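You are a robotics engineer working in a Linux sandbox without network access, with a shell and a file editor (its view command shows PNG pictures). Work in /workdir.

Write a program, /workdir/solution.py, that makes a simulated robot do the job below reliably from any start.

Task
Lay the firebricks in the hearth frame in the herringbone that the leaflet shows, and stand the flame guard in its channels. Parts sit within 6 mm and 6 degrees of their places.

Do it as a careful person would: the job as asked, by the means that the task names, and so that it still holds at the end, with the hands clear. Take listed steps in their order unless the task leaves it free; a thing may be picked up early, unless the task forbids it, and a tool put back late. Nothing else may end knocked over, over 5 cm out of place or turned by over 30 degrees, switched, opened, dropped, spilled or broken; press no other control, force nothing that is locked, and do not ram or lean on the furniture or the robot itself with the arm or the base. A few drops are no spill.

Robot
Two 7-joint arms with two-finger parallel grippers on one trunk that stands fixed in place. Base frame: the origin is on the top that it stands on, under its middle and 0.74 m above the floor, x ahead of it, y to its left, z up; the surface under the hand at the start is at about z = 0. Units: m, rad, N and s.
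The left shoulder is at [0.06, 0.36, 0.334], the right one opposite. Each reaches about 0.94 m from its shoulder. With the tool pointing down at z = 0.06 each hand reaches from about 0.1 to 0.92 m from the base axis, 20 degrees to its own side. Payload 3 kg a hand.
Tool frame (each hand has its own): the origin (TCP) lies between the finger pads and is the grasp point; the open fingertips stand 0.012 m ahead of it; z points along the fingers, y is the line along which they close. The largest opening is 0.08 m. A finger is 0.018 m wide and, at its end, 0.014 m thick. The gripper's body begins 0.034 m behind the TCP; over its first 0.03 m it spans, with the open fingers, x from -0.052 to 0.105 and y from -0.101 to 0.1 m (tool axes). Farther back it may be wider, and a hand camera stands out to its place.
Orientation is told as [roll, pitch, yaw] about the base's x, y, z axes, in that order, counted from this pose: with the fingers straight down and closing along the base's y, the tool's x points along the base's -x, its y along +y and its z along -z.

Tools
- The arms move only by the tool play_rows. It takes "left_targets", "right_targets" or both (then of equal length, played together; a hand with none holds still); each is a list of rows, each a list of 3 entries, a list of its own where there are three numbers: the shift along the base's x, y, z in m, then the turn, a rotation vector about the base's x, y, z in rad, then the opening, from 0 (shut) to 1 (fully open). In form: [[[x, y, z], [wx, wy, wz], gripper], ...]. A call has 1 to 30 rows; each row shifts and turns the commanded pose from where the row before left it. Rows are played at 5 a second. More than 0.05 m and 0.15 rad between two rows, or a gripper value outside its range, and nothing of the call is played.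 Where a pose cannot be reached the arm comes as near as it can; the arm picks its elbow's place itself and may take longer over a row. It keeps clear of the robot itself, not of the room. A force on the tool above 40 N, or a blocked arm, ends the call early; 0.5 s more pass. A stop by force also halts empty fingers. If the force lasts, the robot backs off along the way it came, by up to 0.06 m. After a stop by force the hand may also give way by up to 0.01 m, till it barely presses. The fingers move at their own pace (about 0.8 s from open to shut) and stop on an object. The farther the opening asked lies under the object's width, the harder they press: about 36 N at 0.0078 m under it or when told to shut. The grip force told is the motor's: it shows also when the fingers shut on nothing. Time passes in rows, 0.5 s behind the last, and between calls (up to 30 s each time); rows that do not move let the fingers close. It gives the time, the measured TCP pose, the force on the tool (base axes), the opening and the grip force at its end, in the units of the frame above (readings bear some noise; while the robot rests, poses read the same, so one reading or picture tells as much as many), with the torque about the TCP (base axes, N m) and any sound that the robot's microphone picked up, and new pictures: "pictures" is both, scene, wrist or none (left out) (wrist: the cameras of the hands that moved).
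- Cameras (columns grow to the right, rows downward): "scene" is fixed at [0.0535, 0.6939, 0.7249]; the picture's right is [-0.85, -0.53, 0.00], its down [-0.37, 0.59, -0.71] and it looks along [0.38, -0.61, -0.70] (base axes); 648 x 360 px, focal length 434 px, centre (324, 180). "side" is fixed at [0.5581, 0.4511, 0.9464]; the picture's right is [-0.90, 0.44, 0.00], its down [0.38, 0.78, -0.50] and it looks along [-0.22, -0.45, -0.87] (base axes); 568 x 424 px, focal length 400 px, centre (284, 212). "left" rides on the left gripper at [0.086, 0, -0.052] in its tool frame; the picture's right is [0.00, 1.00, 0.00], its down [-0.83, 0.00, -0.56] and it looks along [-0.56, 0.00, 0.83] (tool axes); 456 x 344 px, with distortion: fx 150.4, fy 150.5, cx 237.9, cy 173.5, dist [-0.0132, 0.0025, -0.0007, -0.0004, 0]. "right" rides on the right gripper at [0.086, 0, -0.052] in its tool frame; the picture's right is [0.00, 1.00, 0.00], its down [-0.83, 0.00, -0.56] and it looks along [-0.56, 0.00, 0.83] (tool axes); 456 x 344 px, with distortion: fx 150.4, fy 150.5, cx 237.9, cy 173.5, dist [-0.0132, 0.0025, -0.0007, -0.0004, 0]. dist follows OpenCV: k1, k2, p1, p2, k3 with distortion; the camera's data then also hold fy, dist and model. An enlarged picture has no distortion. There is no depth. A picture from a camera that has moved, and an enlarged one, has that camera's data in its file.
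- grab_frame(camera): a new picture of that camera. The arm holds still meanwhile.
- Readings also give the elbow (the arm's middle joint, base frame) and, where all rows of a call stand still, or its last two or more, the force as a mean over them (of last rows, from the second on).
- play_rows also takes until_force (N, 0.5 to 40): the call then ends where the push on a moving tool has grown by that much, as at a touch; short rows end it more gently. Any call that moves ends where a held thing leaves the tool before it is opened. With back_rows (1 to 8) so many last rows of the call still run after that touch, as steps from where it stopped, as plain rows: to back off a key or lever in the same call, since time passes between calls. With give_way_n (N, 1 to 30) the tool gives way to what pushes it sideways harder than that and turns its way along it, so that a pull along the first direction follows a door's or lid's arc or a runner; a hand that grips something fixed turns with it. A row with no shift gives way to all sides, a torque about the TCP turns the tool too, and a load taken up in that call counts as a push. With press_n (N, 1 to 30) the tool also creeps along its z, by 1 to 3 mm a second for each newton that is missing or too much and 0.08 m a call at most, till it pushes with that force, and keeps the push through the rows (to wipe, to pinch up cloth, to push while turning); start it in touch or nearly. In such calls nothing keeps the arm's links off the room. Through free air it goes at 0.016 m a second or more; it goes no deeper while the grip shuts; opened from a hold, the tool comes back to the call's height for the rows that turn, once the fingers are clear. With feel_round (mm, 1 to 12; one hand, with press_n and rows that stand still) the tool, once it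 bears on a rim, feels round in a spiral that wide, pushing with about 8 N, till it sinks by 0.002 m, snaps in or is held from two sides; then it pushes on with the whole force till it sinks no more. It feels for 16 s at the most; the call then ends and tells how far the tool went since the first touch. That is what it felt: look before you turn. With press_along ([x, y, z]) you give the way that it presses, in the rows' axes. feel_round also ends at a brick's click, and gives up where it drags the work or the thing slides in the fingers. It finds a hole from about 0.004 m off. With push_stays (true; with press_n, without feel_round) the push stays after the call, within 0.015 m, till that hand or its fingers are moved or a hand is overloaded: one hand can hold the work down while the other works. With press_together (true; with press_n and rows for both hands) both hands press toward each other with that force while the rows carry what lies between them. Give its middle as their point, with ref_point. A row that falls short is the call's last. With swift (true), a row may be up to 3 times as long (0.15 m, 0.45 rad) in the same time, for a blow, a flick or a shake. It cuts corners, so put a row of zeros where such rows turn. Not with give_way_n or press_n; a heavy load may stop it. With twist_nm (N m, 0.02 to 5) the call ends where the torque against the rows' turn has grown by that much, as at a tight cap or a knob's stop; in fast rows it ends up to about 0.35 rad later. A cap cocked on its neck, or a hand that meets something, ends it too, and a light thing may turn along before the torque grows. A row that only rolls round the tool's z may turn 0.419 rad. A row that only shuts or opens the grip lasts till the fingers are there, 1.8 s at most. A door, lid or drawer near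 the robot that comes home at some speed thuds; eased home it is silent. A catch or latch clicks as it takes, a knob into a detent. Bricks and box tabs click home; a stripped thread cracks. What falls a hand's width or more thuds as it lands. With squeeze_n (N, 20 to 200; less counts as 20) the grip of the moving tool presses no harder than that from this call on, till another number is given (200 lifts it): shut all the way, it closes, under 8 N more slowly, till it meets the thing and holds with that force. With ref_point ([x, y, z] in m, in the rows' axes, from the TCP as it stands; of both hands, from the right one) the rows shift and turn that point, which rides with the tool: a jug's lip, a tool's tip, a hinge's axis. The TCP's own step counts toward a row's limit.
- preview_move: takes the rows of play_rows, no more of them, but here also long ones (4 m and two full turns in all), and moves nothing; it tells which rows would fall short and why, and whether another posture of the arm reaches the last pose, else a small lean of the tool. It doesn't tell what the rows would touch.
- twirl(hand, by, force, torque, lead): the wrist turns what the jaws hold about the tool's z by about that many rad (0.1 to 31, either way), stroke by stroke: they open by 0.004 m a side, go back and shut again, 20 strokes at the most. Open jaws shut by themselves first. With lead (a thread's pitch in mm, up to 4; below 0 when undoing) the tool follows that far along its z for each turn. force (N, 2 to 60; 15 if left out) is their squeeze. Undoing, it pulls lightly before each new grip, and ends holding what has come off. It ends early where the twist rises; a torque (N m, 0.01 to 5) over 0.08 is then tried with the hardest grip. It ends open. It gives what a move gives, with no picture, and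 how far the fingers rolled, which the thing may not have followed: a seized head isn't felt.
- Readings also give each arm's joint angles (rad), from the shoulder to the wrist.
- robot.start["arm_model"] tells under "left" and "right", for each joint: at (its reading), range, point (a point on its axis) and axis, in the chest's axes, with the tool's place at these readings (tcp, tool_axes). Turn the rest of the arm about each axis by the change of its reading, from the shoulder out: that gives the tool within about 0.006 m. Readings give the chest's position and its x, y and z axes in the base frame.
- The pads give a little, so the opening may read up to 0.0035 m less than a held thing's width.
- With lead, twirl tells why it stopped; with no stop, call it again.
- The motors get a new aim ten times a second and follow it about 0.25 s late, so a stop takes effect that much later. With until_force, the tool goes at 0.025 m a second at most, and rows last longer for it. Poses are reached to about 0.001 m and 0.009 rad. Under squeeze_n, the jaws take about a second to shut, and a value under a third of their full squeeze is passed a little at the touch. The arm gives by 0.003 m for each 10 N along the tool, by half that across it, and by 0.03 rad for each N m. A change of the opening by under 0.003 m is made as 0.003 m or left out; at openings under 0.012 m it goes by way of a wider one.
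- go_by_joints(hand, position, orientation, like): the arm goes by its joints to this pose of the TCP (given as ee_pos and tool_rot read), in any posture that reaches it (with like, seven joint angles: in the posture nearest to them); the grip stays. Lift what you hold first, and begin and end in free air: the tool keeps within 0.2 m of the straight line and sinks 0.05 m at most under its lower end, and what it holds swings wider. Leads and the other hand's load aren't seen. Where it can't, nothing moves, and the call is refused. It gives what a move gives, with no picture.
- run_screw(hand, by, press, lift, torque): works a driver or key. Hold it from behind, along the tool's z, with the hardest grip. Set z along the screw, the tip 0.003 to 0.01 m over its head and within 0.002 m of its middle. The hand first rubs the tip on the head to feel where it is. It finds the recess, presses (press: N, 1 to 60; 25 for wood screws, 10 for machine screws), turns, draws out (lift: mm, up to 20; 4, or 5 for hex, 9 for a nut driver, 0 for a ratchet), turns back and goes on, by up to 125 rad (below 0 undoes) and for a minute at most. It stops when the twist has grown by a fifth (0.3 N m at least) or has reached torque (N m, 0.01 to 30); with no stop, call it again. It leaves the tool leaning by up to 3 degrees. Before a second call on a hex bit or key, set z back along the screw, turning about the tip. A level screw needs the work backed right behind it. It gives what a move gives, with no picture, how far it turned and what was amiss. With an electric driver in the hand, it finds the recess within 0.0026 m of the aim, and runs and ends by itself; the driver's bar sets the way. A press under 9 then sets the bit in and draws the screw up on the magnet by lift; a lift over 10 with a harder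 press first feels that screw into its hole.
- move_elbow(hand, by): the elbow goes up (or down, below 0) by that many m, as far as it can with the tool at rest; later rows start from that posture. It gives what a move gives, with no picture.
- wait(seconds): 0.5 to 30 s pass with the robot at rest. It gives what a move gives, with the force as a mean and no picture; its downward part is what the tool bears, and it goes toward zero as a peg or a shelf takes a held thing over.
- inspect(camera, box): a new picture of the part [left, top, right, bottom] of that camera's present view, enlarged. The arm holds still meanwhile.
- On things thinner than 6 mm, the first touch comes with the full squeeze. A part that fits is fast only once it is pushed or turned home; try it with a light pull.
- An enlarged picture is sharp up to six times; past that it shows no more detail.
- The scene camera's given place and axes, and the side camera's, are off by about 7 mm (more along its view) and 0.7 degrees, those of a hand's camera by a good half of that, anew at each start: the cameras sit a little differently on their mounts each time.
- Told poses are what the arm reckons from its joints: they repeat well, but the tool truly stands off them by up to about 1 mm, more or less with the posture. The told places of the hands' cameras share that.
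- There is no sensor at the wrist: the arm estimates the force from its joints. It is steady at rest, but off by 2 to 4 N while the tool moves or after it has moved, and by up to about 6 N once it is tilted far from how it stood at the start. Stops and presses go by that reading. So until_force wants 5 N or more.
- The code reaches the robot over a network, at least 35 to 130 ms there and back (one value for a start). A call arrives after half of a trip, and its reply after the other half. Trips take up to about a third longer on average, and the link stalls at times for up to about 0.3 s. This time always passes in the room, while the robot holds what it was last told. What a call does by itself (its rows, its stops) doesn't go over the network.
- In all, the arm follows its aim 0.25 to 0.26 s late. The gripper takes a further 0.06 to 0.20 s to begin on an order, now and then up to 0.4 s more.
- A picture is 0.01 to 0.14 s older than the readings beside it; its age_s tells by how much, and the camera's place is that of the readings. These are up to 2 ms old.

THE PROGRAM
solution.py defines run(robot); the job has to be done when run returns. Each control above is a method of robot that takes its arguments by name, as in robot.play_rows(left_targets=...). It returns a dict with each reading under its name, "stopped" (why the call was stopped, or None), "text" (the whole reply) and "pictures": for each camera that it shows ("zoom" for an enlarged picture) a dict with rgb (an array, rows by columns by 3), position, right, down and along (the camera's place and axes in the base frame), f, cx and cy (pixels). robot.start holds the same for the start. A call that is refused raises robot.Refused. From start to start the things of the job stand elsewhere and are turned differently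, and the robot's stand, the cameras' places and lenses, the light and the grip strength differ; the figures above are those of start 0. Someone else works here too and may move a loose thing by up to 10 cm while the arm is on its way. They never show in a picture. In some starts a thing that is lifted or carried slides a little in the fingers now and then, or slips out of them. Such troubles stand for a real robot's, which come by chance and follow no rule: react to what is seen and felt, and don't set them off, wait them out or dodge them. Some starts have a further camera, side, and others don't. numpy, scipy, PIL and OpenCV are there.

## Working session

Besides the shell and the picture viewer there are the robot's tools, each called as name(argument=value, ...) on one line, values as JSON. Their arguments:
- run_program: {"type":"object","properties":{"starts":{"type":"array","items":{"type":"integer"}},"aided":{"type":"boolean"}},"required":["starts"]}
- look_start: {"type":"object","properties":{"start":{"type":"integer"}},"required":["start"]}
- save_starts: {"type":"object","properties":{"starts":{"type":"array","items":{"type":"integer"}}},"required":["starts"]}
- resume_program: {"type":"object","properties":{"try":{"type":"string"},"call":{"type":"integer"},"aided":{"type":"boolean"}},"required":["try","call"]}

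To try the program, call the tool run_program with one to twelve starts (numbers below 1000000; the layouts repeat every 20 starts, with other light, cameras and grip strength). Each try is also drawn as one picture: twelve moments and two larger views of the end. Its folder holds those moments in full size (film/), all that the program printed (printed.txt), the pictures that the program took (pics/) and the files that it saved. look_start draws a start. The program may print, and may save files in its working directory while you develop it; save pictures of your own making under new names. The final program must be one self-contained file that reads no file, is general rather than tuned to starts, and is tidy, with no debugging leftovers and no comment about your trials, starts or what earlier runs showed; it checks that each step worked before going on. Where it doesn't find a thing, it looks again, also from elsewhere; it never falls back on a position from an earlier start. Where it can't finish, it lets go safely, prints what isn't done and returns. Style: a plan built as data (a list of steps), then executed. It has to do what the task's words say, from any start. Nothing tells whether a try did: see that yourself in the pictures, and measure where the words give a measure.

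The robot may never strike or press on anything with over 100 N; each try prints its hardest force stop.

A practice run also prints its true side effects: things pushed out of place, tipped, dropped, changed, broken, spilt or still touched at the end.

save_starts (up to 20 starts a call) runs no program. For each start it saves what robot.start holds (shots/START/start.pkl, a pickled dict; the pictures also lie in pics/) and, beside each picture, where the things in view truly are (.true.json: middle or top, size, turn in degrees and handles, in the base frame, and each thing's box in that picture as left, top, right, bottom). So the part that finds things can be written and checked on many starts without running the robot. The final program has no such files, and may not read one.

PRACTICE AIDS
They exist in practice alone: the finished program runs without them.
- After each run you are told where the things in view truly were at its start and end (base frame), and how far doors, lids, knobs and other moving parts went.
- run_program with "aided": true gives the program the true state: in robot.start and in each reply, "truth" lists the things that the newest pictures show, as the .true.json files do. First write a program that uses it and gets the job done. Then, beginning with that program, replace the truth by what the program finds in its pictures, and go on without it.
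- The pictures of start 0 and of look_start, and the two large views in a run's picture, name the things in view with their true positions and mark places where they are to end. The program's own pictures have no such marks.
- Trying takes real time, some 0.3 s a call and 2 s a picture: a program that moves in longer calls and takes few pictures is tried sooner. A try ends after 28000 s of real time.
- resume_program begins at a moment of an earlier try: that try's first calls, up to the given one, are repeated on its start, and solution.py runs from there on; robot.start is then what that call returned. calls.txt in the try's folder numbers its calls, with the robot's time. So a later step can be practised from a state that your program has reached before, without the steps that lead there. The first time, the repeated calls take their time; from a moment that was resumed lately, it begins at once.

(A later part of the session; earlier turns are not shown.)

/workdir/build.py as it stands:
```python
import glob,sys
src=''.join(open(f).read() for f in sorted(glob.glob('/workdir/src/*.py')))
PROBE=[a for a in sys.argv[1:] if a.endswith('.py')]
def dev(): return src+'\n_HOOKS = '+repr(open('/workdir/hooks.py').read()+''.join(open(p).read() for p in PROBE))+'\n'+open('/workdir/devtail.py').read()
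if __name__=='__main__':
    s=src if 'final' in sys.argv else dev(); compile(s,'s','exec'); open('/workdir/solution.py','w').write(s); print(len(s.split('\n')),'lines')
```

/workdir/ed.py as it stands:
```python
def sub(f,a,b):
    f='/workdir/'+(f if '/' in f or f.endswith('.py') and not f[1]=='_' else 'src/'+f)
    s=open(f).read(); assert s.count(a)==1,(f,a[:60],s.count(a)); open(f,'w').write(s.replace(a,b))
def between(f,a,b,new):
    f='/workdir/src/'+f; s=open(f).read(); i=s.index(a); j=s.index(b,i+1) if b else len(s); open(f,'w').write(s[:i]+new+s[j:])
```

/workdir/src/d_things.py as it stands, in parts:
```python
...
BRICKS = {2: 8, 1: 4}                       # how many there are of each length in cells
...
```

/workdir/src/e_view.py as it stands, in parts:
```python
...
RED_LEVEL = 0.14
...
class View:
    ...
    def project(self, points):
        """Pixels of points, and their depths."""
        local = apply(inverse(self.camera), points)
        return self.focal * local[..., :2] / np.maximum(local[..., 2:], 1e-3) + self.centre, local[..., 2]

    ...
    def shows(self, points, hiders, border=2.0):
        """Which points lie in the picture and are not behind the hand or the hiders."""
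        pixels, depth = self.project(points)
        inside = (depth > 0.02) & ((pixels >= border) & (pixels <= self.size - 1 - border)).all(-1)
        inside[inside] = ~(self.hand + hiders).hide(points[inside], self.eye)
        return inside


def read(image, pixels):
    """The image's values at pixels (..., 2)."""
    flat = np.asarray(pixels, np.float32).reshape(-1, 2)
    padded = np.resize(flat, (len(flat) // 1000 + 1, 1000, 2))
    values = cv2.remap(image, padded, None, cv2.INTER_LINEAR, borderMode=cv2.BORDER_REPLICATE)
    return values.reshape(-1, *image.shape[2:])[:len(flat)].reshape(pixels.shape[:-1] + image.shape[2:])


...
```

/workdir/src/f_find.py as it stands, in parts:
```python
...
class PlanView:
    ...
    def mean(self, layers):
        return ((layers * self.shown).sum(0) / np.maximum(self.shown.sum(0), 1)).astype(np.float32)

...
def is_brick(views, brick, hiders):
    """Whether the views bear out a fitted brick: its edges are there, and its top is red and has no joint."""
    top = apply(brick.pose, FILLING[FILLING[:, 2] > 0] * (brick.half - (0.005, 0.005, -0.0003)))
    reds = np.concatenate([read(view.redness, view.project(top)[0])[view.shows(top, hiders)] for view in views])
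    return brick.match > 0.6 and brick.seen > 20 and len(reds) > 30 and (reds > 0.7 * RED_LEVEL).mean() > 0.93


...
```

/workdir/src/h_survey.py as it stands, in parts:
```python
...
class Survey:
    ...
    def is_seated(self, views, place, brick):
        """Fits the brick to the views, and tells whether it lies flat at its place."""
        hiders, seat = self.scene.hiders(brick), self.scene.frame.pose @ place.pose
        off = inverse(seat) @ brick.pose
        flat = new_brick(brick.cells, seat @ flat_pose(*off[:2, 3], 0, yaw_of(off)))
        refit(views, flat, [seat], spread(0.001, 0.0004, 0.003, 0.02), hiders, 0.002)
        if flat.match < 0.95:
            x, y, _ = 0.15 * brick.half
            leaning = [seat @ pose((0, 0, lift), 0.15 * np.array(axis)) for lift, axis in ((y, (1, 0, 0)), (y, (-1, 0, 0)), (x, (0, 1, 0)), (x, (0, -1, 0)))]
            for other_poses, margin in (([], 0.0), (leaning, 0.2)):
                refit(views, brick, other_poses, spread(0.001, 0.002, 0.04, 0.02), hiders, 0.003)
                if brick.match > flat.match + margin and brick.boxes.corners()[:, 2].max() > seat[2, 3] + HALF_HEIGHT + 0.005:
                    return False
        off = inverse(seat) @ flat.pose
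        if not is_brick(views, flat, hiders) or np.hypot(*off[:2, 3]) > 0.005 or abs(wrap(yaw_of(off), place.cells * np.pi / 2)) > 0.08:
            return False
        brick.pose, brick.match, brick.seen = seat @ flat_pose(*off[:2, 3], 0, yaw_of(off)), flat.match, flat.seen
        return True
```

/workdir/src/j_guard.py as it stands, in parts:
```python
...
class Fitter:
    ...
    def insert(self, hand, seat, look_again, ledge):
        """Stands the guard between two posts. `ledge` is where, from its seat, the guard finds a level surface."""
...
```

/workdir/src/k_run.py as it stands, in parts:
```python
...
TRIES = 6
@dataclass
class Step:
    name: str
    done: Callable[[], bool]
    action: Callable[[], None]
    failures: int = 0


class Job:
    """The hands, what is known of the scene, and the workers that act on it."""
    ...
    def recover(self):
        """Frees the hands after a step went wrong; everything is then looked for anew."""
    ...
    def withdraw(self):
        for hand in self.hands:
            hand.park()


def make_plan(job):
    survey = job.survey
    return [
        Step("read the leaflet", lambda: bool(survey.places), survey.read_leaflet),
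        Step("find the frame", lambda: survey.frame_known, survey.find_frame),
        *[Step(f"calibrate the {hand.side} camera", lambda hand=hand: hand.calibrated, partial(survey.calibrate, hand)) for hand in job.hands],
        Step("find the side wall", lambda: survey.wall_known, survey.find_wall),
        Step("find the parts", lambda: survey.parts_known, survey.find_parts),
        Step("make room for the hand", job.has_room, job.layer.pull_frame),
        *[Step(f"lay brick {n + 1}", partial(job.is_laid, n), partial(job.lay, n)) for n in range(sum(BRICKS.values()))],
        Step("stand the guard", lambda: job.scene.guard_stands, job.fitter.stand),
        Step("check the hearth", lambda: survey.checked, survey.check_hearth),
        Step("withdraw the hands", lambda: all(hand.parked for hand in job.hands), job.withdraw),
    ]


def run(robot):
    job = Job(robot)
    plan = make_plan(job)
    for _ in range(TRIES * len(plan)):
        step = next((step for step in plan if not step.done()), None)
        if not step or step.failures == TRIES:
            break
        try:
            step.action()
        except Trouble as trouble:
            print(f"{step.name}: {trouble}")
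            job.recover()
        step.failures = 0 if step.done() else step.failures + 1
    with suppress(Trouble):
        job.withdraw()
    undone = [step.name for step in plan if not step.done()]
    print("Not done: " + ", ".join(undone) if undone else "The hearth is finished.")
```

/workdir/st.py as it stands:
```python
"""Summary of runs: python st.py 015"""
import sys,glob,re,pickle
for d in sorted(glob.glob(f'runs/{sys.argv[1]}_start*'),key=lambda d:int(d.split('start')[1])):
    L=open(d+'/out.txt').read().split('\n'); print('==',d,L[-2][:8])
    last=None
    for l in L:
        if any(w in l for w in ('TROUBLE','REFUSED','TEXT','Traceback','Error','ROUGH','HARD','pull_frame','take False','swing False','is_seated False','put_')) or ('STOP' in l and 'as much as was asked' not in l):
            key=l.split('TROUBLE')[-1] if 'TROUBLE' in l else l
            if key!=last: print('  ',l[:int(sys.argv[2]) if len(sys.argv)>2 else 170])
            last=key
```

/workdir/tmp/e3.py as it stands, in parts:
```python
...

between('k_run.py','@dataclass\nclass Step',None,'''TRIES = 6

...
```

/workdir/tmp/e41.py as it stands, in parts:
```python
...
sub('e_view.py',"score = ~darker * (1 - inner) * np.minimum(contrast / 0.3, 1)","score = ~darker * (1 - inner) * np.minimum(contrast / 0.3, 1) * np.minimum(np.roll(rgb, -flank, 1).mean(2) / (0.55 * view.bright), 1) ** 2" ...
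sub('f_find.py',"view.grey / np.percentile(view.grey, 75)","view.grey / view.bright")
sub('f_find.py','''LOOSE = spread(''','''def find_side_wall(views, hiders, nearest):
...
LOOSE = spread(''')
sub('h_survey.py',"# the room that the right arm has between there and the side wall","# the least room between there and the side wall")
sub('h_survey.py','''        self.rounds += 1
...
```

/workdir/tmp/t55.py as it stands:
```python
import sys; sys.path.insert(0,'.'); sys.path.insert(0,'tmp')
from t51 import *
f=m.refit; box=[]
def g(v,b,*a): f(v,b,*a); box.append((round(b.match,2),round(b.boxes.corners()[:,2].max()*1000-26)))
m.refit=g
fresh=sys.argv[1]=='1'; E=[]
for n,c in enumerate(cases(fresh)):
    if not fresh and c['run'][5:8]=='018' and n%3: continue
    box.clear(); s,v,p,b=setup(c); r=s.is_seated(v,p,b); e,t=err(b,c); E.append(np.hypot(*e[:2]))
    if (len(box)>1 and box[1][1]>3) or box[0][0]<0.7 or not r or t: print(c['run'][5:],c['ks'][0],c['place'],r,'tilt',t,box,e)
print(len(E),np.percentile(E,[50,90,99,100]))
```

View /workdir/tmp/m.png

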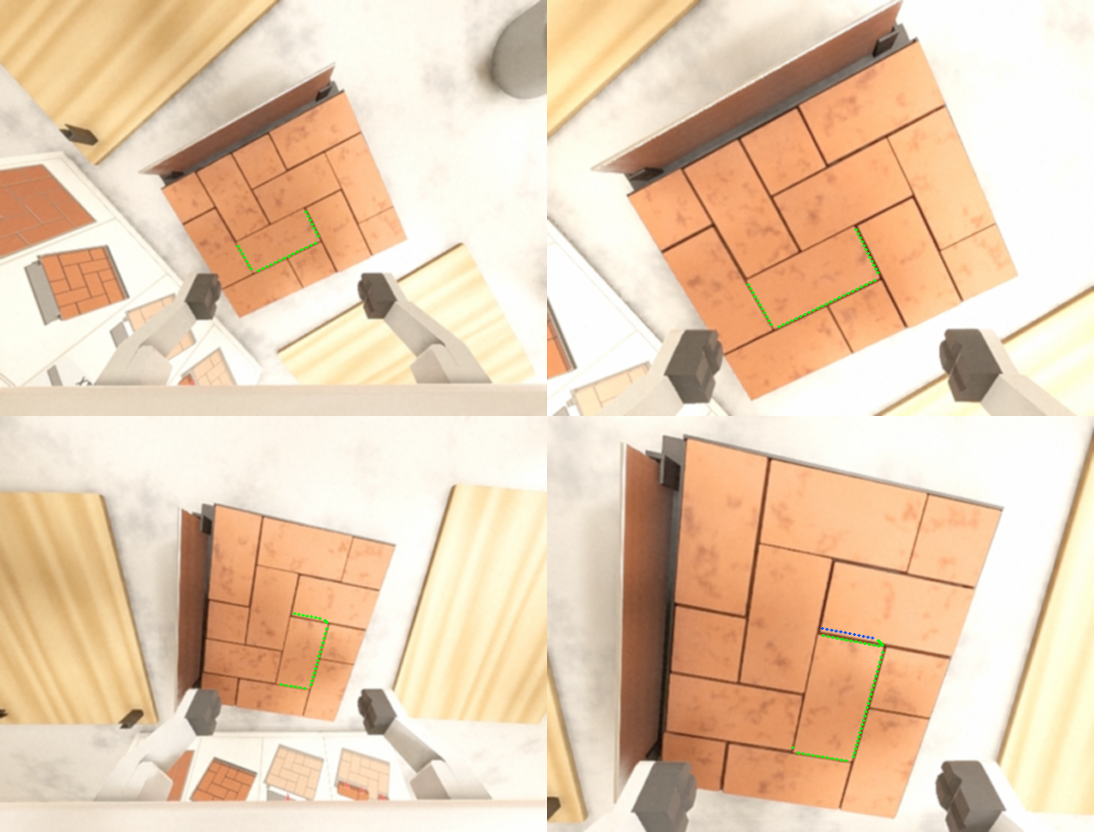

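```bash
cd /workdir; cat > tmp/e1.py <<'E'
import sys; sys.path.insert(0,'.')
from ed import *
sub('f_find.py','''    reds = np.concatenate([read(view.redness, view.project(top)[0])[view.shows(top, hiders)] for view in views])
    return brick.match > 0.6 and brick.seen > 20 and len(reds) > 30 and (reds > 0.7 * RED_LEVEL).mean() > 0.93
''','''    shown = np.array([view.shows(top, hiders) for view in views])
    red = shown & (np.array([read(view.redness, view.project(top)[0]) for view in views]) > 0.7 * RED_LEVEL)
    return brick.match > 0.6 and brick.seen > 20 and shown.sum() > 30 and red.any(0).sum() > 0.93 * shown.any(0).sum()
''')
sub('f_find.py','its edges are there, and its top is red and has no joint.','its edges are there, and its top is red all over.')
E
python tmp/e1.py; python tmp/t55.py 1 2>&1 | tail -22; cat tmp/pdrop.tpl; cat runs/020_start36/out.txt | cut -c1-200 | tail -40
```

```text
018_start27 218 (4, 1, 1, 2) False tilt 10 [(0.84, 1), (0.93, 8)] [ 1.  -0.1 -0.4]
018_start33 116 (2, 0, 1, 1) True tilt 0 [(0.92, 2), (0.86, 4), (1.0, 1)] [-0.3  2.6  1.6]
119 [1.1 2.1 2.6 3.4]

_DROPS=@DROPS@; _T=[0.0]; TRIES=@TRIES@
_follow=Hand.follow
def _f(s,path,**o):
    if not (s.load and s.load is s.scene.guard): _T[0]=_T[0]*any(h.load for h in (s,s.other))
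    elif _DROPS:
        for k,(a,b) in enumerate(zip([s.pose]+path,path)):
            _T[0]+=distance(a,b)*1000
            if _T[0]>_DROPS[0]:
                _DROPS.pop(0); _T[0]=0.0; _follow(s,path[:k+1],**o); P('DROP at',_fmt(s.load.pose))
                s.open(s.opening+0.012); s.shut(); raise Trouble('dropped on purpose')
    _follow(s,path,**o)
Hand.follow=_f
[234] is_seated True off(-0.4,0.8,-0.0 y-90.0 t0.0) 1(445.3,-122.2,14.7 y79.2 t0.0) m1.00/102 err[ 0.3 -0.2 -0.3] -0.8/0.0 0s
[234] is_seated True off(-0.6,-0.8,0.0 y-0.0 t0.0) 2(449.1,31.4,14.8 y169.2 t0.0) m1.00/167 err[ 1.1  1.4 -0.2] -0.8/0.0 0s
[234] is_seated False off(-1.5,1.1,5.5 y0.7 t4.5) 2(263.8,-9.1,20.5 y-100.0 t4.5) m0.97/214 err[1.8 1.9 5.5] -0.0/4.5 0s
[234] is_seated True off(-0.4,-0.4,-0.0 y0.0 t0.0) 2(390.4,-8.7,14.8 y169.3 t0.1) m1.00/146 err[ 0.4  1.3 -0.2] -0.7/0.1 0s
[234] is_seated True off(1.4,-0.2,-0.0 y-0.3 t0.0) 2(271.7,-88.2,14.9 y169.0 t0.1) m0.99/267 err[-0.3  0.8 -0.1] -0.0/0.1 0s
[234] is_seated False off(1.0,-0.7,7.5 y0.7 t5.0) 2(320.0,28.6,22.4 y-100.1 t5.0) m0.86/240 err[-1.  -1.4  7.4] -0.1/5.0 0s
[234] is_seated False off(-0.5,0.5,3.0 y-0.5 t4.6) 1(276.9,62.8,17.9 y168.8 t4.6) m0.75/213 err[1.9 0.8 2.9] -1.2/4.6 1s
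[250] follow_hearth (360.9,-28.9,-0.0 y169.2 t0.1) m0.99/216 err[ 0.2  1.2 -0. ] -0.8/0.1 1s
[250] is_seated True off(-0.3,-0.7,0.0 y-0.3 t0.0) 1(375.4,45.3,15.0 y168.9 t0.1) m0.91/166 err[ 0.4  1.3 -0. ] -1.1/0.1 1s
[250] is_seated True off(-0.3,0.5,0.0 y0.2 t0.0) 2(459.7,-47.5,14.8 y-100.6 t0.1) m1.00/190 err[ 0.7  0.5 -0.2] -0.6/0.1 0s
[250] is_seated True off(-0.7,-0.4,0.0 y0.4 t0.0) 2(400.3,-86.6,14.9 y-100.4 t0.1) m1.00/217 err[ 0.3  0.4 -0.1] -0.4/0.1 0s
[250] is_seated True off(1.0,-1.1,-0.0 y-179.8 t0.0) 2(330.8,-47.6,15.0 y-10.6 t0.1) m0.96/264 err[ 0.8  1.4 -0. ] -0.6/0.1 0s
[250] is_seated True off(0.6,-1.0,-0.0 y89.9 t0.0) 1(346.4,-101.5,15.0 y-100.9 t0.1) m1.00/139 err[ 0.4  0.5 -0. ] -0.9/0.1 0s
[250] is_seated True off(-0.3,0.8,0.0 y-90.1 t0.0) 1(445.3,-122.2,14.8 y79.1 t0.1) m1.00/101 err[ 0.3 -0.2 -0.2] -0.9/0.1 0s
[250] is_seated True off(-0.5,-0.8,0.0 y0.0 t0.0) 2(449.3,31.3,14.9 y169.2 t0.1) m0.97/169 err[ 1.3  1.3 -0.1] -0.8/0.1 0s
[250] is_seated False off(-0.7,0.7,5.1 y0.6 t7.2) 2(390.7,-9.9,20.0 y169.8 t7.3) m0.99/147 err[0.7 0.1 5. ] -0.2/7.3 1s
[250] is_seated True off(1.2,-0.3,0.0 y-0.3 t0.0) 2(272.1,-88.1,15.0 y168.9 t0.1) m0.92/240 err[0.1 0.9 0. ] -0.1/0.1 1s
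[251] swing True right -> [-0.1 -0.7  0.1  2.4  0.   1.4 -0. ] off 0.007 2s
[259] is_seated False off(0.2,0.5,4.3 y-0.0 t9.0) 1(276.5,63.0,19.3 y169.2 t9.0) m0.60/182 err[1.5 1.  4.3] -0.8/9.0 1s
[259] is_seated False off(-0.7,0.7,5.1 y0.6 t7.2) 2(390.7,-9.9,20.0 y169.8 t7.3) m0.99/147 err[0.7 0.1 5. ] -0.2/7.3 1s
[259] find_parts laid 8 loose 2 wall -0.653 guard (340.9,-141.1,33.4 y-10.8 t0.1) m1.00/260 err[-0.1  0.9 -0.6] -0.8/0.1
      (276.5,63.0,19.3 y169.2 t9.0) 1 m0.60
      (390.7,-9.9,20.0 y169.8 t7.3) 2 m0.99 30s
[260] swing True left -> [-0.1 -0.7  0.1  2.4  0.   1.4 -0. ] off 0.026 4s
[276] follow_hearth (360.8,-28.8,0.0 y169.2 t0.0) m0.95/154 err[0.1 1.3 0. ] -0.8/0.0 0s
[276] is_seated True off(-0.2,-0.7,-0.0 y0.1 t0.0) 1(375.3,45.5,15.0 y169.3 t0.0) m0.92/140 err[ 0.3  1.5 -0. ] -0.7/0.0 0s
[276] is_seated True off(-0.3,0.5,0.0 y0.2 t0.0) 2(459.6,-47.4,15.0 y-100.6 t0.0) m1.00/190 err[ 0.6  0.6 -0. ] -0.6/0.0 0s
[276] is_seated True off(-0.7,-0.4,0.0 y0.4 t0.0) 2(400.3,-86.5,15.0 y-100.4 t0.0) m1.00/183 err[0.3 0.5 0. ] -0.4/0.0 0s
[276] is_seated True off(1.1,-1.2,-0.0 y-179.5 t0.0) 2(330.7,-47.3,15.0 y-10.3 t0.0) m1.00/209 err[0.7 1.7 0. ] -0.3/0.0 0s
[276] is_seated True off(0.6,-1.0,-0.0 y90.0 t0.0) 1(346.3,-101.5,15.0 y-100.9 t0.0) m0.99/149 err[0.3 0.5 0. ] -0.9/0.0 0s
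[276] is_seated True off(-0.3,0.9,-0.0 y-90.1 t0.0) 1(445.1,-122.2,15.0 y79.1 t0.0) m1.00/100 err[ 0.1 -0.2 -0. ] -0.9/0.0 0s
[276] is_seated True off(-0.5,-0.7,0.0 y0.0 t0.0) 2(449.2,31.4,15.0 y169.2 t0.0) m0.99/168 err[ 1.2  1.4 -0. ] -0.8/0.0 0s
[276] is_seated True off(1.2,-0.2,-0.0 y-0.2 t0.0) 2(271.9,-88.0,15.1 y169.0 t0.0) m0.99/239 err[-0.1  1.   0.1] -0.0/0.0 0s
[277] swing True right -> [-0.1 -0.7  0.1  2.4  0.   1.4 -0. ] off 0.006 1s
[285] is_seated False off(-0.7,0.5,2.4 y-1.2 t5.6) 2(390.7,-9.6,17.4 y168.0 t5.6) m0.99/168 err[0.7 0.4 2.4] -2.0/5.6 0s
[285] find_parts laid 8 loose 3 wall -0.653 guard (340.9,-141.1,33.4 y-10.8 t0.1) m1.00/260 err[-0.1  0.9 -0.6] -0.8/0.1
      (302.3,62.4,20.9 y169.3 t4.8) 2 m0.73
      (390.7,-9.6,17.4 y168.0 t5.6) 2 m0.99
      (256.8,-33.5,15.8 y79.7 t1.5) 1 m0.78 28s
[286] swing True left -> [-0.1 -0.7  0.1  2.4  0.   1.4 -0. ] off 0.002 3s
```

```bash
cd /workdir; cat > tmp/e1.py <<'E'
import sys; sys.path.insert(0,'.')
from ed import *
sub('h_survey.py','(([], 0.0), (leaning, 0.2))','(([], 0.2 if place in self.scene.laid else 0.0), (leaning, 0.2))')
sub('h_survey.py','"""Fits the brick to the views, and tells whether it lies flat at its place."""','"""Fits the brick to the views, and tells whether it lies flat at its place. One that was seen to do so gets the benefit of a doubt."""')
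sub('k_run.py','''class Step:
    name: str
    done: Callable[[], bool]
    action: Callable[[], None]
''','''class Step:
    """A step is tried until it is done. If it is `vital`, the job ends where it keeps failing; otherwise it is left out."""
    name: str
    done: Callable[[], bool]
    action: Callable[[], None]
    vital: bool = False
''')
between('k_run.py','def make_plan(job):',None,'''def make_plan(job):
    survey = job.survey
    return [
        Step("read the leaflet", lambda: bool(survey.places), survey.read_leaflet, vital=True),
        Step("find the frame", lambda: survey.frame_known, survey.find_frame, vital=True),
        *[Step(f"calibrate the {hand.side} camera", lambda hand=hand: hand.calibrated, partial(survey.calibrate, hand), vital=True) for hand in job.hands],
        Step("find the side wall", lambda: survey.wall_known, survey.find_wall, vital=True),
        Step("find the parts", lambda: survey.parts_known, survey.find_parts, vital=True),
        Step("make room for the hand", job.has_room, job.layer.pull_frame),
        *[Step(f"lay brick {n + 1}", partial(job.is_laid, n), partial(job.lay, n)) for n in range(sum(BRICKS.values()))],
        Step("stand the guard", lambda: job.scene.guard_stands, job.fitter.stand),
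        Step("check the hearth", lambda: survey.checked, survey.check_hearth),
        Step("withdraw the hands", lambda: all(hand.parked for hand in job.hands), job.withdraw),
    ]


def run(robot):
    job = Job(robot)
    plan = make_plan(job)
    for _ in range(TRIES * len(plan)):
        step = next((step for step in plan if not step.done() and (step.vital or step.failures < TRIES)), None)
        if not step or step.failures == TRIES:
            break
        try:
            step.action()
        except Trouble as trouble:
            print(f"{step.name}: {trouble}")
            job.recover()
        step.failures = 0 if step.done() else step.failures + 1
    with suppress(Trouble):
        job.withdraw()
    undone = [step.name for step in plan if not step.done()]
    print("Not done: " + ", ".join(undone) if undone else "The hearth is finished.")
''')
E
python tmp/e1.py; python build.py; ls runs/019_start36 runs/019_start36/film; ls runs | tail -5; cat runs/019_start36/*.json | head -c 600
```

```text
1900 lines
runs/019_start36:
calls.txt
film
film.png
log.pkl
out.txt
pics
printed.txt
solution.py

runs/019_start36/film:
00_0s.png
01_32s.png
02_59s.png
03_92s.png
04_121s.png
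05_156s.png
06_208s.png
07_260s.png
08_324s.png
09_433s.png
10_534s.png
11_643s.png
019_start35
019_start36
019_start38
019_start39
020_start36cat: 'runs/019_start36/*.json': No such file or directory
```

run_program(starts=[40,41,42,43,44,45], aided=true)

```text
start 40: the program ran to its end; ended at 660 s after 536 calls; force stops 0; side effects: none; picture: runs/021_start40/film.png
truly, at the start (base frame, m): hearth frame middle [0.294, -0.054, 0.015], turned -101.0 degrees; long firebrick middle [0.346, -0.499, 0.018], turned 86.0 degrees; square firebrick middle [0.442, -0.398, 0.019], turned 72.0 degrees; long firebrick middle [0.329, -0.293, 0.019], turned -93.0 degrees; square firebrick middle [0.447, -0.285, 0.019], turned -30.0 degrees; long firebrick middle [0.226, -0.442, 0.019], turned 28.0 degrees; long firebrick middle [0.224, -0.29, 0.019], turned -18.0 degrees; long firebrick middle [0.32, 0.371, 0.019], turned 82.0 degrees; long firebrick middle [0.497, 0.264, 0.019], turned -173.0 degrees; long firebrick middle [0.232, 0.217, 0.019], turned -93.0 degrees; square firebrick middle [0.368, 0.25, 0.019], turned -135.0 degrees; square firebrick middle [0.437, 0.373, 0.019], turned -152.0 degrees; long firebrick middle [0.236, 0.32, 0.019], turned -91.0 degrees; flame guard middle [0.49, -0.368, 0.038], turned -93.0 degrees; parts board middle [0.356, -0.361, 0.017], turned -93.0 degrees; firebrick hearth leaflet middle [0.646, -0.067, 0.133], turned -91.0 degrees
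truly, at the end (base frame, m): hearth frame middle [0.294, -0.054, 0.015], turned -101.0 degrees; long firebrick middle [0.344, -0.012, 0.015], turned 169.0 degrees; square firebrick middle [0.376, 0.032, 0.015], turned 79.0 degrees; long firebrick middle [0.225, -0.092, 0.015], turned -11.0 degrees; square firebrick middle [0.21, -0.039, 0.015], turned -101.0 degrees; long firebrick middle [0.305, -0.081, 0.015], turned 79.0 degrees; long firebrick middle [0.266, -0.15, 0.015], turned -11.0 degrees; long firebrick middle [0.303, 0.047, 0.015], turned -11.0 degrees; long firebrick middle [0.225, 0.035, 0.015], turned 79.0 degrees; long firebrick middle [0.265, -0.023, 0.015], turned -100.0 degrees; square firebrick middle [0.36, -0.066, 0.015], turned 169.0 degrees; square firebrick middle [0.192, -0.136, 0.015], turned -10.0 degrees; long firebrick middle [0.344, -0.141, 0.015], turned 79.0 degrees; flame guard middle [0.398, -0.074, 0.034], turned -101.0 degrees; parts board middle [0.356, -0.361, 0.017], turned -93.0 degrees
The hearth is finished.

start 41: the program ran to its end; ended at 725 s after 582 calls; force stops 0; side effects: none; picture: runs/021_start41/film.png
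truly, at the start (base frame, m): hearth frame middle [0.388, -0.033, 0.015], turned 87.0 degrees; long firebrick middle [0.387, -0.5, 0.018], turned 13.0 degrees; square firebrick middle [0.403, -0.403, 0.019], turned 35.0 degrees; long firebrick middle [0.339, -0.273, 0.019], turned -177.0 degrees; square firebrick middle [0.442, -0.317, 0.019], turned -36.0 degrees; long firebrick middle [0.203, -0.462, 0.018], turned -48.0 degrees; long firebrick middle [0.207, -0.272, 0.018], turned 40.0 degrees; long firebrick middle [0.469, 0.278, 0.019], turned -92.0 degrees; long firebrick middle [0.319, 0.349, 0.019], turned -99.0 degrees; long firebrick middle [0.218, 0.194, 0.019], turned -67.0 degrees; square firebrick middle [0.321, 0.204, 0.019], turned -158.0 degrees; square firebrick middle [0.452, 0.398, 0.018], turned -155.0 degrees; long firebrick middle [0.235, 0.362, 0.019], turned -99.0 degrees; flame guard middle [0.51, -0.365, 0.038], turned -90.0 degrees; firebrick hearth leaflet middle [0.647, -0.048, 0.133], turned -90.0 degrees; parts board middle [0.338, 0.279, 0.004], turned -99.0 degrees
truly, at the end (base frame, m): hearth frame middle [0.388, -0.033, 0.015], turned 87.0 degrees; long firebrick middle [0.394, -0.133, 0.015], turned 177.0 degrees; square firebrick middle [0.322, -0.029, 0.015], turned 86.0 degrees; long firebrick middle [0.451, 0.016, 0.015], turned 177.0 degrees; square firebrick middle [0.47, -0.036, 0.015], turned -5.0 degrees; long firebrick middle [0.373, -0.006, 0.015], turned -93.0 degrees; long firebrick middle [0.344, -0.079, 0.015], turned -4.0 degrees; long firebrick middle [0.469, -0.113, 0.015], turned 87.0 degrees; long firebrick middle [0.42, -0.06, 0.015], turned -93.0 degrees; long firebrick middle [0.404, 0.068, 0.015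], turned 177.0 degrees; square firebrick middle [0.478, 0.063, 0.015], turned 177.0 degrees; square firebrick middle [0.317, -0.129, 0.015], turned 87.0 degrees; long firebrick middle [0.327, 0.046, 0.015], turned -93.0 degrees; flame guard middle [0.282, -0.027, 0.034], turned -93.0 degrees; parts board middle [0.374, -0.365, 0.017], turned -90.0 degrees
The hearth is finished.

start 42: the program ran to its end; ended at 2 s after 1 calls; force stops 0; side effects: none; picture: runs/021_start42/film.png
truly, at the start (base frame, m): hearth frame middle [0.34, -0.091, 0.015], turned 6.0 degrees; long firebrick middle [0.328, -0.476, 0.019], turned -83.0 degrees; square firebrick middle [0.441, -0.468, 0.019], turned 164.0 degrees; long firebrick middle [0.313, -0.345, 0.019], turned -83.0 degrees; square firebrick middle [0.385, -0.343, 0.019], turned -24.0 degrees; long firebrick middle [0.22, -0.418, 0.019], turned 170.0 degrees; long firebrick middle [0.224, -0.294, 0.019], turned 171.0 degrees; long firebrick middle [0.27, 0.128, 0.019], turned -129.0 degrees; long firebrick middle [0.345, 0.281, 0.019], turned -90.0 degrees; long firebrick middle [0.441, 0.24, 0.019], turned 10.0 degrees; square firebrick middle [0.49, 0.123, 0.019], turned 166.0 degrees; square firebrick middle [0.276, 0.314, 0.019], turned -16.0 degrees; long firebrick middle [0.246, 0.236, 0.019], turned 0.0 degrees; flame guard middle [0.484, -0.391, 0.038], turned -83.0 degrees; firebrick hearth leaflet middle [0.652, -0.097, 0.133], turned -90.0 degrees; parts board middle [0.35, -0.407, 0.017], turned -83.0 degrees
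truly, at the end (base frame, m): hearth frame middle [0.34, -0.091, 0.015], turned 6.0 degrees; long firebrick middle [0.328, -0.476, 0.019], turned -83.0 degrees; square firebrick middle [0.441, -0.468, 0.019], turned 164.0 degrees; long firebrick middle [0.313, -0.345, 0.019], turned -83.0 degrees; square firebrick middle [0.385, -0.343, 0.019], turned -24.0 degrees; long firebrick middle [0.22, -0.418, 0.019], turned 170.0 degrees; long firebrick middle [0.224, -0.294, 0.019], turned 171.0 degrees; long firebrick middle [0.27, 0.128, 0.019], turned -129.0 degrees; long firebrick middle [0.345, 0.281, 0.019], turned -90.0 degrees; long firebrick middle [0.441, 0.24, 0.019], turned 10.0 degrees; square firebrick middle [0.49, 0.123, 0.019], turned 166.0 degrees; square firebrick middle [0.276, 0.314, 0.019], turned -16.0 degrees; long firebrick middle [0.246, 0.236, 0.019], turned 0.0 degrees; flame guard middle [0.484, -0.391, 0.038], turned -83.0 degrees; parts board middle [0.35, -0.407, 0.017], turned -83.0 degrees; firebrick hearth leaflet middle [0.652, -0.097, 0.133], turned -90.0 degrees
read the leaflet: the right arm finds no way
read the leaflet: the right arm finds no way
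read the leaflet: the right arm finds no way
read the leaflet: the right arm finds no way
read the leaflet: the right arm finds no way
read the leaflet: the right arm finds no way
Not done: read the leaflet, find the frame, calibrate the left camera, calibrate the right camera, find the side wall, find the parts, make room for the hand, lay brick 1, lay brick 2, lay brick 3, lay brick 4, lay brick 5, lay brick 6, lay brick 7, lay brick 8, lay brick 9, lay brick 10, lay brick 11, lay brick 12, stand the guard, check the hearth, withdraw the hands

start 43: the program ran to its end; ended at 860 s after 694 calls; force stops 0; side effects: none; picture: runs/021_start43/film.png
truly, at the start (base frame, m): hearth frame middle [0.355, -0.08, 0.015], turned 176.0 degrees; long firebrick middle [0.36, -0.502, 0.017], turned -5.0 degrees; square firebrick middle [0.43, -0.415, 0.019], turned -90.0 degrees; long firebrick middle [0.345, -0.299, 0.019], turned -90.0 degrees; square firebrick middle [0.427, -0.293, 0.019], turned -168.0 degrees; long firebrick middle [0.249, -0.411, 0.019], turned 160.0 degrees; long firebrick middle [0.216, -0.273, 0.019], turned 154.0 degrees; long firebrick middle [0.502, 0.355, 0.019], turned -121.0 degrees; long firebrick middle [0.364, 0.324, 0.019], turned -47.0 degrees; long firebrick middle [0.209, 0.212, 0.019], turned -146.0 degrees; square firebrick middle [0.419, 0.205, 0.019], turned 168.0 degrees; square firebrick middle [0.502, 0.241, 0.019], turned 27.0 degrees; long firebrick middle [0.248, 0.335, 0.019], turned -71.0 degrees; flame guard middle [0.51, -0.365, 0.038], turned -90.0 degrees; firebrick hearth leaflet middle [0.646, -0.041, 0.133], turned -91.0 degrees; parts board middle [0.375, -0.365, 0.017], turned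 -90.0 degrees
truly, at the end (base frame, m): hearth frame middle [0.355, -0.08, 0.015], turned 176.0 degrees; long firebrick middle [0.328, -0.094, 0.015], turned -4.0 degrees; square firebrick middle [0.451, -0.153, 0.015], turned -4.0 degrees; long firebrick middle [0.31, -0.017, 0.015], turned -94.0 degrees; square firebrick middle [0.262, 0.012, 0.015], turned 176.0 degrees; long firebrick middle [0.275, -0.142, 0.015], turned 176.0 degrees; long firebrick middle [0.382, -0.048, 0.015], turned -4.0 degrees; long firebrick middle [0.437, -0.003, 0.015], turned 176.0 degrees; long firebrick middle [0.256, -0.062, 0.015], turned -94.0 degrees; long firebrick middle [0.456, -0.079, 0.015], turned 86.0 degrees; square firebrick middle [0.35, -0.146, 0.015], turned 176.0 degrees; square firebrick middle [0.363, 0.004, 0.015], turned -4.0 degrees; long firebrick middle [0.403, -0.125, 0.015], turned -94.0 degrees; flame guard middle [0.348, -0.185, 0.034], turned -4.0 degrees; parts board middle [0.375, -0.365, 0.017], turned -90.0 degrees
lay brick 1: the frame is not where it was
lay brick 1: the frame is not where it was
The hearth is finished.

start 44: the program ran to its end; ended at 629 s after 553 calls; force stops 0; side effects: none; picture: runs/021_start44/film.png
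truly, at the start (base frame, m): hearth frame middle [0.378, -0.042, 0.015], turned -87.0 degrees; long firebrick middle [0.35, -0.502, 0.019], turned -79.0 degrees; square firebrick middle [0.439, -0.46, 0.019], turned -22.0 degrees; long firebrick middle [0.332, -0.309, 0.019], turned -93.0 degrees; square firebrick middle [0.406, -0.313, 0.019], turned 39.0 degrees; long firebrick middle [0.219, -0.474, 0.019], turned 152.0 degrees; long firebrick middle [0.208, -0.284, 0.019], turned -94.0 degrees; long firebrick middle [0.528, 0.232, 0.019], turned -76.0 degrees; long firebrick middle [0.35, 0.348, 0.019], turned 7.0 degrees; long firebrick middle [0.24, 0.161, 0.019], turned -156.0 degrees; square firebrick middle [0.44, 0.202, 0.019], turned -31.0 degrees; square firebrick middle [0.474, 0.336, 0.019], turned -150.0 degrees; long firebrick middle [0.208, 0.286, 0.018], turned 92.0 degrees; flame guard middle [0.493, -0.384, 0.038], turned -93.0 degrees; firebrick hearth leaflet middle [0.645, -0.066, 0.133], turned -91.0 degrees; parts board middle [0.375, 0.265, 0.004], turned -90.0 degrees
truly, at the end (base frame, m): hearth frame middle [0.378, -0.042, 0.015], turned -87.0 degrees; long firebrick middle [0.343, -0.019, 0.015], turned 93.0 degrees; square firebrick middle [0.437, 0.061, 0.015], turned 3.0 degrees; long firebrick middle [0.363, 0.059, 0.015], turned 4.0 degrees; square firebrick middle [0.445, -0.038, 0.015], turned 93.0 degrees; long firebrick middle [0.396, -0.066, 0.015], turned -86.0 degrees; long firebrick middle [0.417, 0.01, 0.015], turned -177.0 degrees; long firebrick middle [0.29, 0.029, 0.015], turned -87.0 degrees; long firebrick middle [0.374, -0.143, 0.015], turned 3.0 degrees; long firebrick middle [0.321, -0.096, 0.015],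 turned -177.0 degrees; square firebrick middle [0.299, -0.147, 0.015], turned 3.0 degrees; square firebrick middle [0.294, -0.046, 0.015], turned -177.0 degrees; long firebrick middle [0.449, -0.113, 0.015], turned 93.0 degrees; flame guard middle [0.484, -0.037, 0.034], turned -87.0 degrees; parts board middle [0.359, -0.376, 0.017], turned -93.0 degrees
The hearth is finished.

start 45: the program ran to its end; ended at 685 s after 562 calls; force stops 0; side effects: none; picture: runs/021_start45/film.png
truly, at the start (base frame, m): hearth frame middle [0.339, -0.052, 0.015], turned 7.0 degrees; long firebrick middle [0.345, -0.431, 0.019], turned -90.0 degrees; square firebrick middle [0.43, -0.415, 0.019], turned -90.0 degrees; long firebrick middle [0.348, -0.317, 0.019], turned 96.0 degrees; square firebrick middle [0.43, -0.315, 0.019], turned -90.0 degrees; long firebrick middle [0.207, -0.448, 0.018], turned 129.0 degrees; long firebrick middle [0.26, -0.299, 0.019], turned -90.0 degrees; long firebrick middle [0.524, 0.301, 0.019], turned -178.0 degrees; long firebrick middle [0.426, 0.224, 0.019], turned 101.0 degrees; long firebrick middle [0.222, 0.192, 0.019], turned 169.0 degrees; square firebrick middle [0.54, 0.225, 0.018], turned 19.0 degrees; square firebrick middle [0.502, 0.385, 0.019], turned -152.0 degrees; long firebrick middle [0.336, 0.339, 0.019], turned -66.0 degrees; flame guard middle [0.51, -0.365, 0.038], turned -90.0 degrees; firebrick hearth leaflet middle [0.641, -0.05, 0.133], turned -90.0 degrees; parts board middle [0.375, 0.265, 0.004], turned -90.0 degrees
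truly, at the end (base frame, m): hearth frame middle [0.339, -0.052, 0.015], turned 7.0 degrees; long firebrick middle [0.362, -0.034, 0.015], turned -173.0 degrees; square firebrick middle [0.331, 0.013, 0.015], turned -83.0 degrees; long firebrick middle [0.439, -0.049, 0.015], turned 96.0 degrees; square firebrick middle [0.348, -0.137, 0.015], turned -83.0 degrees; long firebrick middle [0.406, 0.024, 0.015], turned 7.0 degrees; long firebrick middle [0.284, -0.018, 0.015], turned -83.0 degrees; long firebrick middle [0.395, -0.104, 0.015], turned -83.0 degrees; long firebrick middle [0.275, -0.145, 0.015], turned 7.0 degrees; long firebrick middle [0.319, -0.09, 0.015], turned -173.0 degrees; square firebrick middle [0.231, 0.001, 0.015], turned 8.0 degrees; square firebrick middle [0.45, -0.123, 0.015], turned -173.0 degrees; long firebrick middle [0.241, -0.075, 0.015], turned -83.0 degrees; flame guard middle [0.326, 0.053, 0.034], turned 7.0 degrees; parts board middle [0.375, -0.365, 0.017], turned -90.0 degrees
lay brick 10: the right hand has lost what it held
The hearth is finished.
```

```bash
cd /workdir; python sc.py 021; python st.py 021 200 | grep -v "swing False"; head -30 runs/021_start42/out.txt; grep -n "follow_hearth\|find_frame\|calibrate" runs/021_start43/out.txt | head -12 | cut -c1-220
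```

```text
021_start40 OK  cells 20 max 1.9mm 1deg z0 guard [0.2 0.  0. ] calls 536 t 660 The hearth is finished.
021_start41 OK  cells 20 max 2.6mm 2deg z0 guard [0.5 0.  0. ] calls 582 t 725 The hearth is finished.
021_start42 BAD cells 0 max 32.5mm 45deg z4 guard [235.7  89.    0. ] calls 1 t 2 Not done: read the leaflet, find the fra
021_start43 OK  cells 20 max 2.2mm 0deg z0 guard [0.8 0.  0. ] calls 694 t 860 The hearth is finished.
021_start44 OK  cells 20 max 1.8mm 1deg z0 guard [0.6 0.  0. ] calls 553 t 629 The hearth is finished.
021_start45 OK  cells 20 max 2.0mm 1deg z0 guard [0.2 0.  0. ] calls 562 t 685 The hearth is finished.
== runs/021_start40 [536] sw
   [337] take False opening 0.0614 q[ 0.5  0.2 -0.5  2.7  0.5  0.2 -3.3] 9s
   [372] choose ROUGH right cost 2.38 room 6.3 brick (236.3,320.8,19.0 y89.4 t0.7) tool (-29.5,-0.7,9.5 y-168.5 t17.2) aside 0.0 5s
   [392] put_aside (341.6,-370.0,68.7 y-78.3 t17.2) 23s
== runs/021_start41 [582] sw
   [310] choose ROUGH right cost 1.10 room 2.4 brick (201.6,-461.7,17.1 y-48.5 t7.7) tool (6.3,0.0,8.2 y180.0 t31.5) aside 0.0 10s
   [334] put_aside (339.7,-316.7,67.3 y89.9 t31.7) 13s
   [419] choose ROUGH left cost 2.38 room 1.6 brick (235.3,363.4,18.0 y81.5 t0.2) tool (34.6,0.0,6.4 y180.0 t45.8) aside 0.0 6s
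   [439] put_aside (370.1,265.2,65.8 y-90.0 t46.0) 13s
== runs/021_start42 [1] swin
   [1] read_leaflet TROUBLE the right arm finds no way
   [1] read_leaflet TROUBLE the right arm finds no way
   [1] read_leaflet TROUBLE the right arm finds no way
   [1] read_leaflet TROUBLE the right arm finds no way
   [1] read_leaflet TROUBLE the right arm finds no way
   [1] read_leaflet TROUBLE the right arm finds no way
== runs/021_start43 [694] sw
   [89] let_in TROUBLE the left hand was stopped in row 7 (left hand): the force on the tool changed by as much as was asked; the commanded pose now lies on the row's line, as far along as the tool got
   [101] let_in TROUBLE the left hand was stopped in row 6 (left hand): the force on the tool changed by as much as was asked; the commanded pose now lies on the row's line, as far along as the tool got
   [107] follow_hearth TROUBLE the frame is not where it was
   [113] put_aside (461.4,379.1,73.7 y0.1 t11.1) 10s
   [173] let_in TROUBLE the left hand was stopped in row 7 (left hand): the force on the tool changed by as much as was asked; the commanded pose now lies on the row's line, as far along as the tool got
   [203] let_in TROUBLE the left hand was stopped in row 6 (left hand): the force on the tool changed by as much as was asked; the commanded pose now lies on the row's line, as far along as the tool got
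   [206] follow_hearth TROUBLE the frame is not where it was
   [212] put_aside (462.9,379.7,73.7 y-0.3 t15.6) 11s
   [272] let_in TROUBLE the left hand was stopped in row 7 (left hand): the force on the tool changed by as much as was asked; the commanded pose now lies on the row's line, as far along as the tool got
   [287] let_in TROUBLE the left hand was stopped in row 6 (left hand): the force on the tool changed by as much as was asked; the commanded pose now lies on the row's line, as far along as the tool got
== runs/021_start44 [553] sw
   [387] choose ROUGH right cost 1.38 room 5.8 brick (208.8,286.8,18.4 y91.8 t15.8) tool (-29.5,0.0,9.5 y180.0 t17.2) aside 0.0 1s
   [412] put_aside (369.7,-399.8,72.9 y-90.2 t17.3) 16s
== runs/021_start45 [562] sw
   [170] let_in TROUBLE the left hand was stopped in row 6 (left hand): the force on the tool changed by as much as was asked; the commanded pose now lies on the row's line, as far along as the tool got
   [359] STOP play_rows stopped in row 6 (right hand): the held thing left the tool; the commanded pose is now the measured one
   [359] bring TROUBLE the right hand has lost what it held
   [395] take False opening 0.061 q[ 0.9  1.3  0.5  0.7 -0.6  1.1 -1.7] 10s
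   [428] choose HARD right cost 0.64 room 5.2 brick (205.5,-446.6,15.9 y128.4 t6.9) tool (-2.4,0.0,14.8 y180.0 t11.5) aside 0 4s
[1] swing True left -> [-0.1 -0.7  0.1  2.4  0.   1.4 -0. ] off 0.005 2s
[1] swing False right -> [ 0.1 -0.6  0.5  2.8  0.   0.5  0.6] off 0.730 0s
[1] swing False right -> [ 0.3 -0.5  0.3  2.8 -0.2  0.5  0.8] off 0.888 0s
[1] swing False right -> [ 0.1 -0.6  0.6  2.8  0.1  0.5  0.5] off 0.651 0s
[1] swing False right -> [ 0.1 -0.5  0.6  2.8  0.   0.4  0.6] off 0.730 0s
[1] swing False right -> [ 0.2 -0.5  0.4  2.8 -0.2  0.4  0.8] off 0.888 0s
[1] swing False right -> [ 0.  -0.5  0.6  2.8  0.1  0.4  0.5] off 0.651 0s
[1] swing False right -> [ 0.2 -0.6  0.4  2.7 -0.   0.6  0.6] off 0.730 0s
[1] swing False right -> [ 0.1 -0.7  0.5  2.7  0.2  0.6  0.4] off 0.572 0s
[1] swing False right -> [ 0.3 -0.6  0.3  2.7 -0.2  0.6  0.7] off 0.809 0s
[1] read_leaflet TROUBLE the right arm finds no way
[1] swing False right -> [ 0.1 -0.6  0.5  2.8  0.   0.5  0.6] off 0.730 0s
[1] swing False right -> [ 0.3 -0.5  0.3  2.8 -0.2  0.5  0.8] off 0.888 0s
[1] swing False right -> [ 0.1 -0.6  0.6  2.8  0.1  0.5  0.5] off 0.651 0s
[1] swing False right -> [ 0.1 -0.5  0.6  2.8  0.   0.4  0.6] off 0.730 0s
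[1] swing False right -> [ 0.2 -0.5  0.4  2.8 -0.2  0.4  0.8] off 0.888 0s
[1] swing False right -> [ 0.  -0.5  0.6  2.8  0.1  0.4  0.5] off 0.651 0s
[1] swing False right -> [ 0.2 -0.6  0.4  2.7 -0.   0.6  0.6] off 0.730 0s
[1] swing False right -> [ 0.1 -0.7  0.5  2.7  0.2  0.6  0.4] off 0.572 0s
[1] swing False right -> [ 0.3 -0.6  0.3  2.7 -0.2  0.6  0.7] off 0.809 0s
[1] read_leaflet TROUBLE the right arm finds no way
[1] swing False right -> [ 0.1 -0.6  0.5  2.8  0.   0.5  0.6] off 0.730 0s
[1] swing False right -> [ 0.3 -0.5  0.3  2.8 -0.2  0.5  0.8] off 0.888 0s
[1] swing False right -> [ 0.1 -0.6  0.6  2.8  0.1  0.5  0.5] off 0.651 0s
[1] swing False right -> [ 0.1 -0.5  0.6  2.8  0.   0.4  0.6] off 0.730 0s
[1] swing False right -> [ 0.2 -0.5  0.4  2.8 -0.2  0.4  0.8] off 0.888 0s
[1] swing False right -> [ 0.  -0.5  0.6  2.8  0.1  0.4  0.5] off 0.651 0s
[1] swing False right -> [ 0.2 -0.6  0.4  2.7 -0.   0.6  0.6] off 0.730 0s
[1] swing False right -> [ 0.1 -0.7  0.5  2.7  0.2  0.6  0.4] off 0.572 0s
[1] swing False right -> [ 0.3 -0.6  0.3  2.7 -0.2  0.6  0.7] off 0.809 0s
3:[10] find_frame (360.4,-66.1,-1.3 y176.5 t0.1) m1.00/249 err[ 4.8  4.9 -1.3] 0.5/0.1 5s
5:[23] calibrate left [ 0.9 -0.3  6.1] [-3.4 -6.2 -5.4] (354.9,-71.3,-0.0 y175.9 t0.0) m1.00/1009 err[-0.8 -0.2 -0. ] -0.1/0.0 leaflet (558.9,-34.8,0.0 y-0.9 t0.0) 0.00 15s
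7:[37] calibrate right [-6.3 -3.3 -0.9] [0.1 2.9 5.7] (355.8,-70.9,0.0 y176.2 t0.1) m1.00/973 err[0.2 0.2 0. ] 0.2/0.1 leaflet (554.0,-25.3,-0.1 y-1.6 t0.0) 0.83 14s
8:[56] follow_hearth (356.0,-70.9,0.1 y176.2 t0.1) m1.00/674 err[0.3 0.1 0.1] 0.2/0.1 0s
28:[80] follow_hearth (357.3,-71.4,0.1 y176.1 t0.1) m0.83/199 err[ 1.7 -0.4  0.1] 0.1/0.1 0s
33:[92] follow_hearth (357.1,-71.3,0.2 y176.1 t0.1) m0.88/207 err[ 1.5 -0.3  0.2] 0.1/0.1 0s
36:[95] follow_hearth (356.8,-71.1,0.4 y175.9 t0.1) m0.67/184 err[ 1.2 -0.1  0.4] -0.1/0.1 0s
41:[104] follow_hearth (356.8,-71.1,0.3 y176.1 t0.1) m0.75/196 err[ 1.2 -0.1  0.3] 0.1/0.1 0s
44:[107] follow_hearth TROUBLE the frame is not where it was
51:[124] find_frame (356.6,-71.1,-0.8 y176.2 t0.0) m1.00/244 err[ 1.  -0.  -0.8] 0.2/0.0 8s
52:[140] follow_hearth (355.9,-70.7,0.2 y176.2 t0.1) m1.00/671 err[0.3 0.4 0.2] 0.2/0.1 0s
72:[164] follow_hearth (356.9,-71.8,0.3 y175.9 t0.1) m0.84/198 err[ 1.3 -0.8  0.3] -0.1/0.1 0s
```

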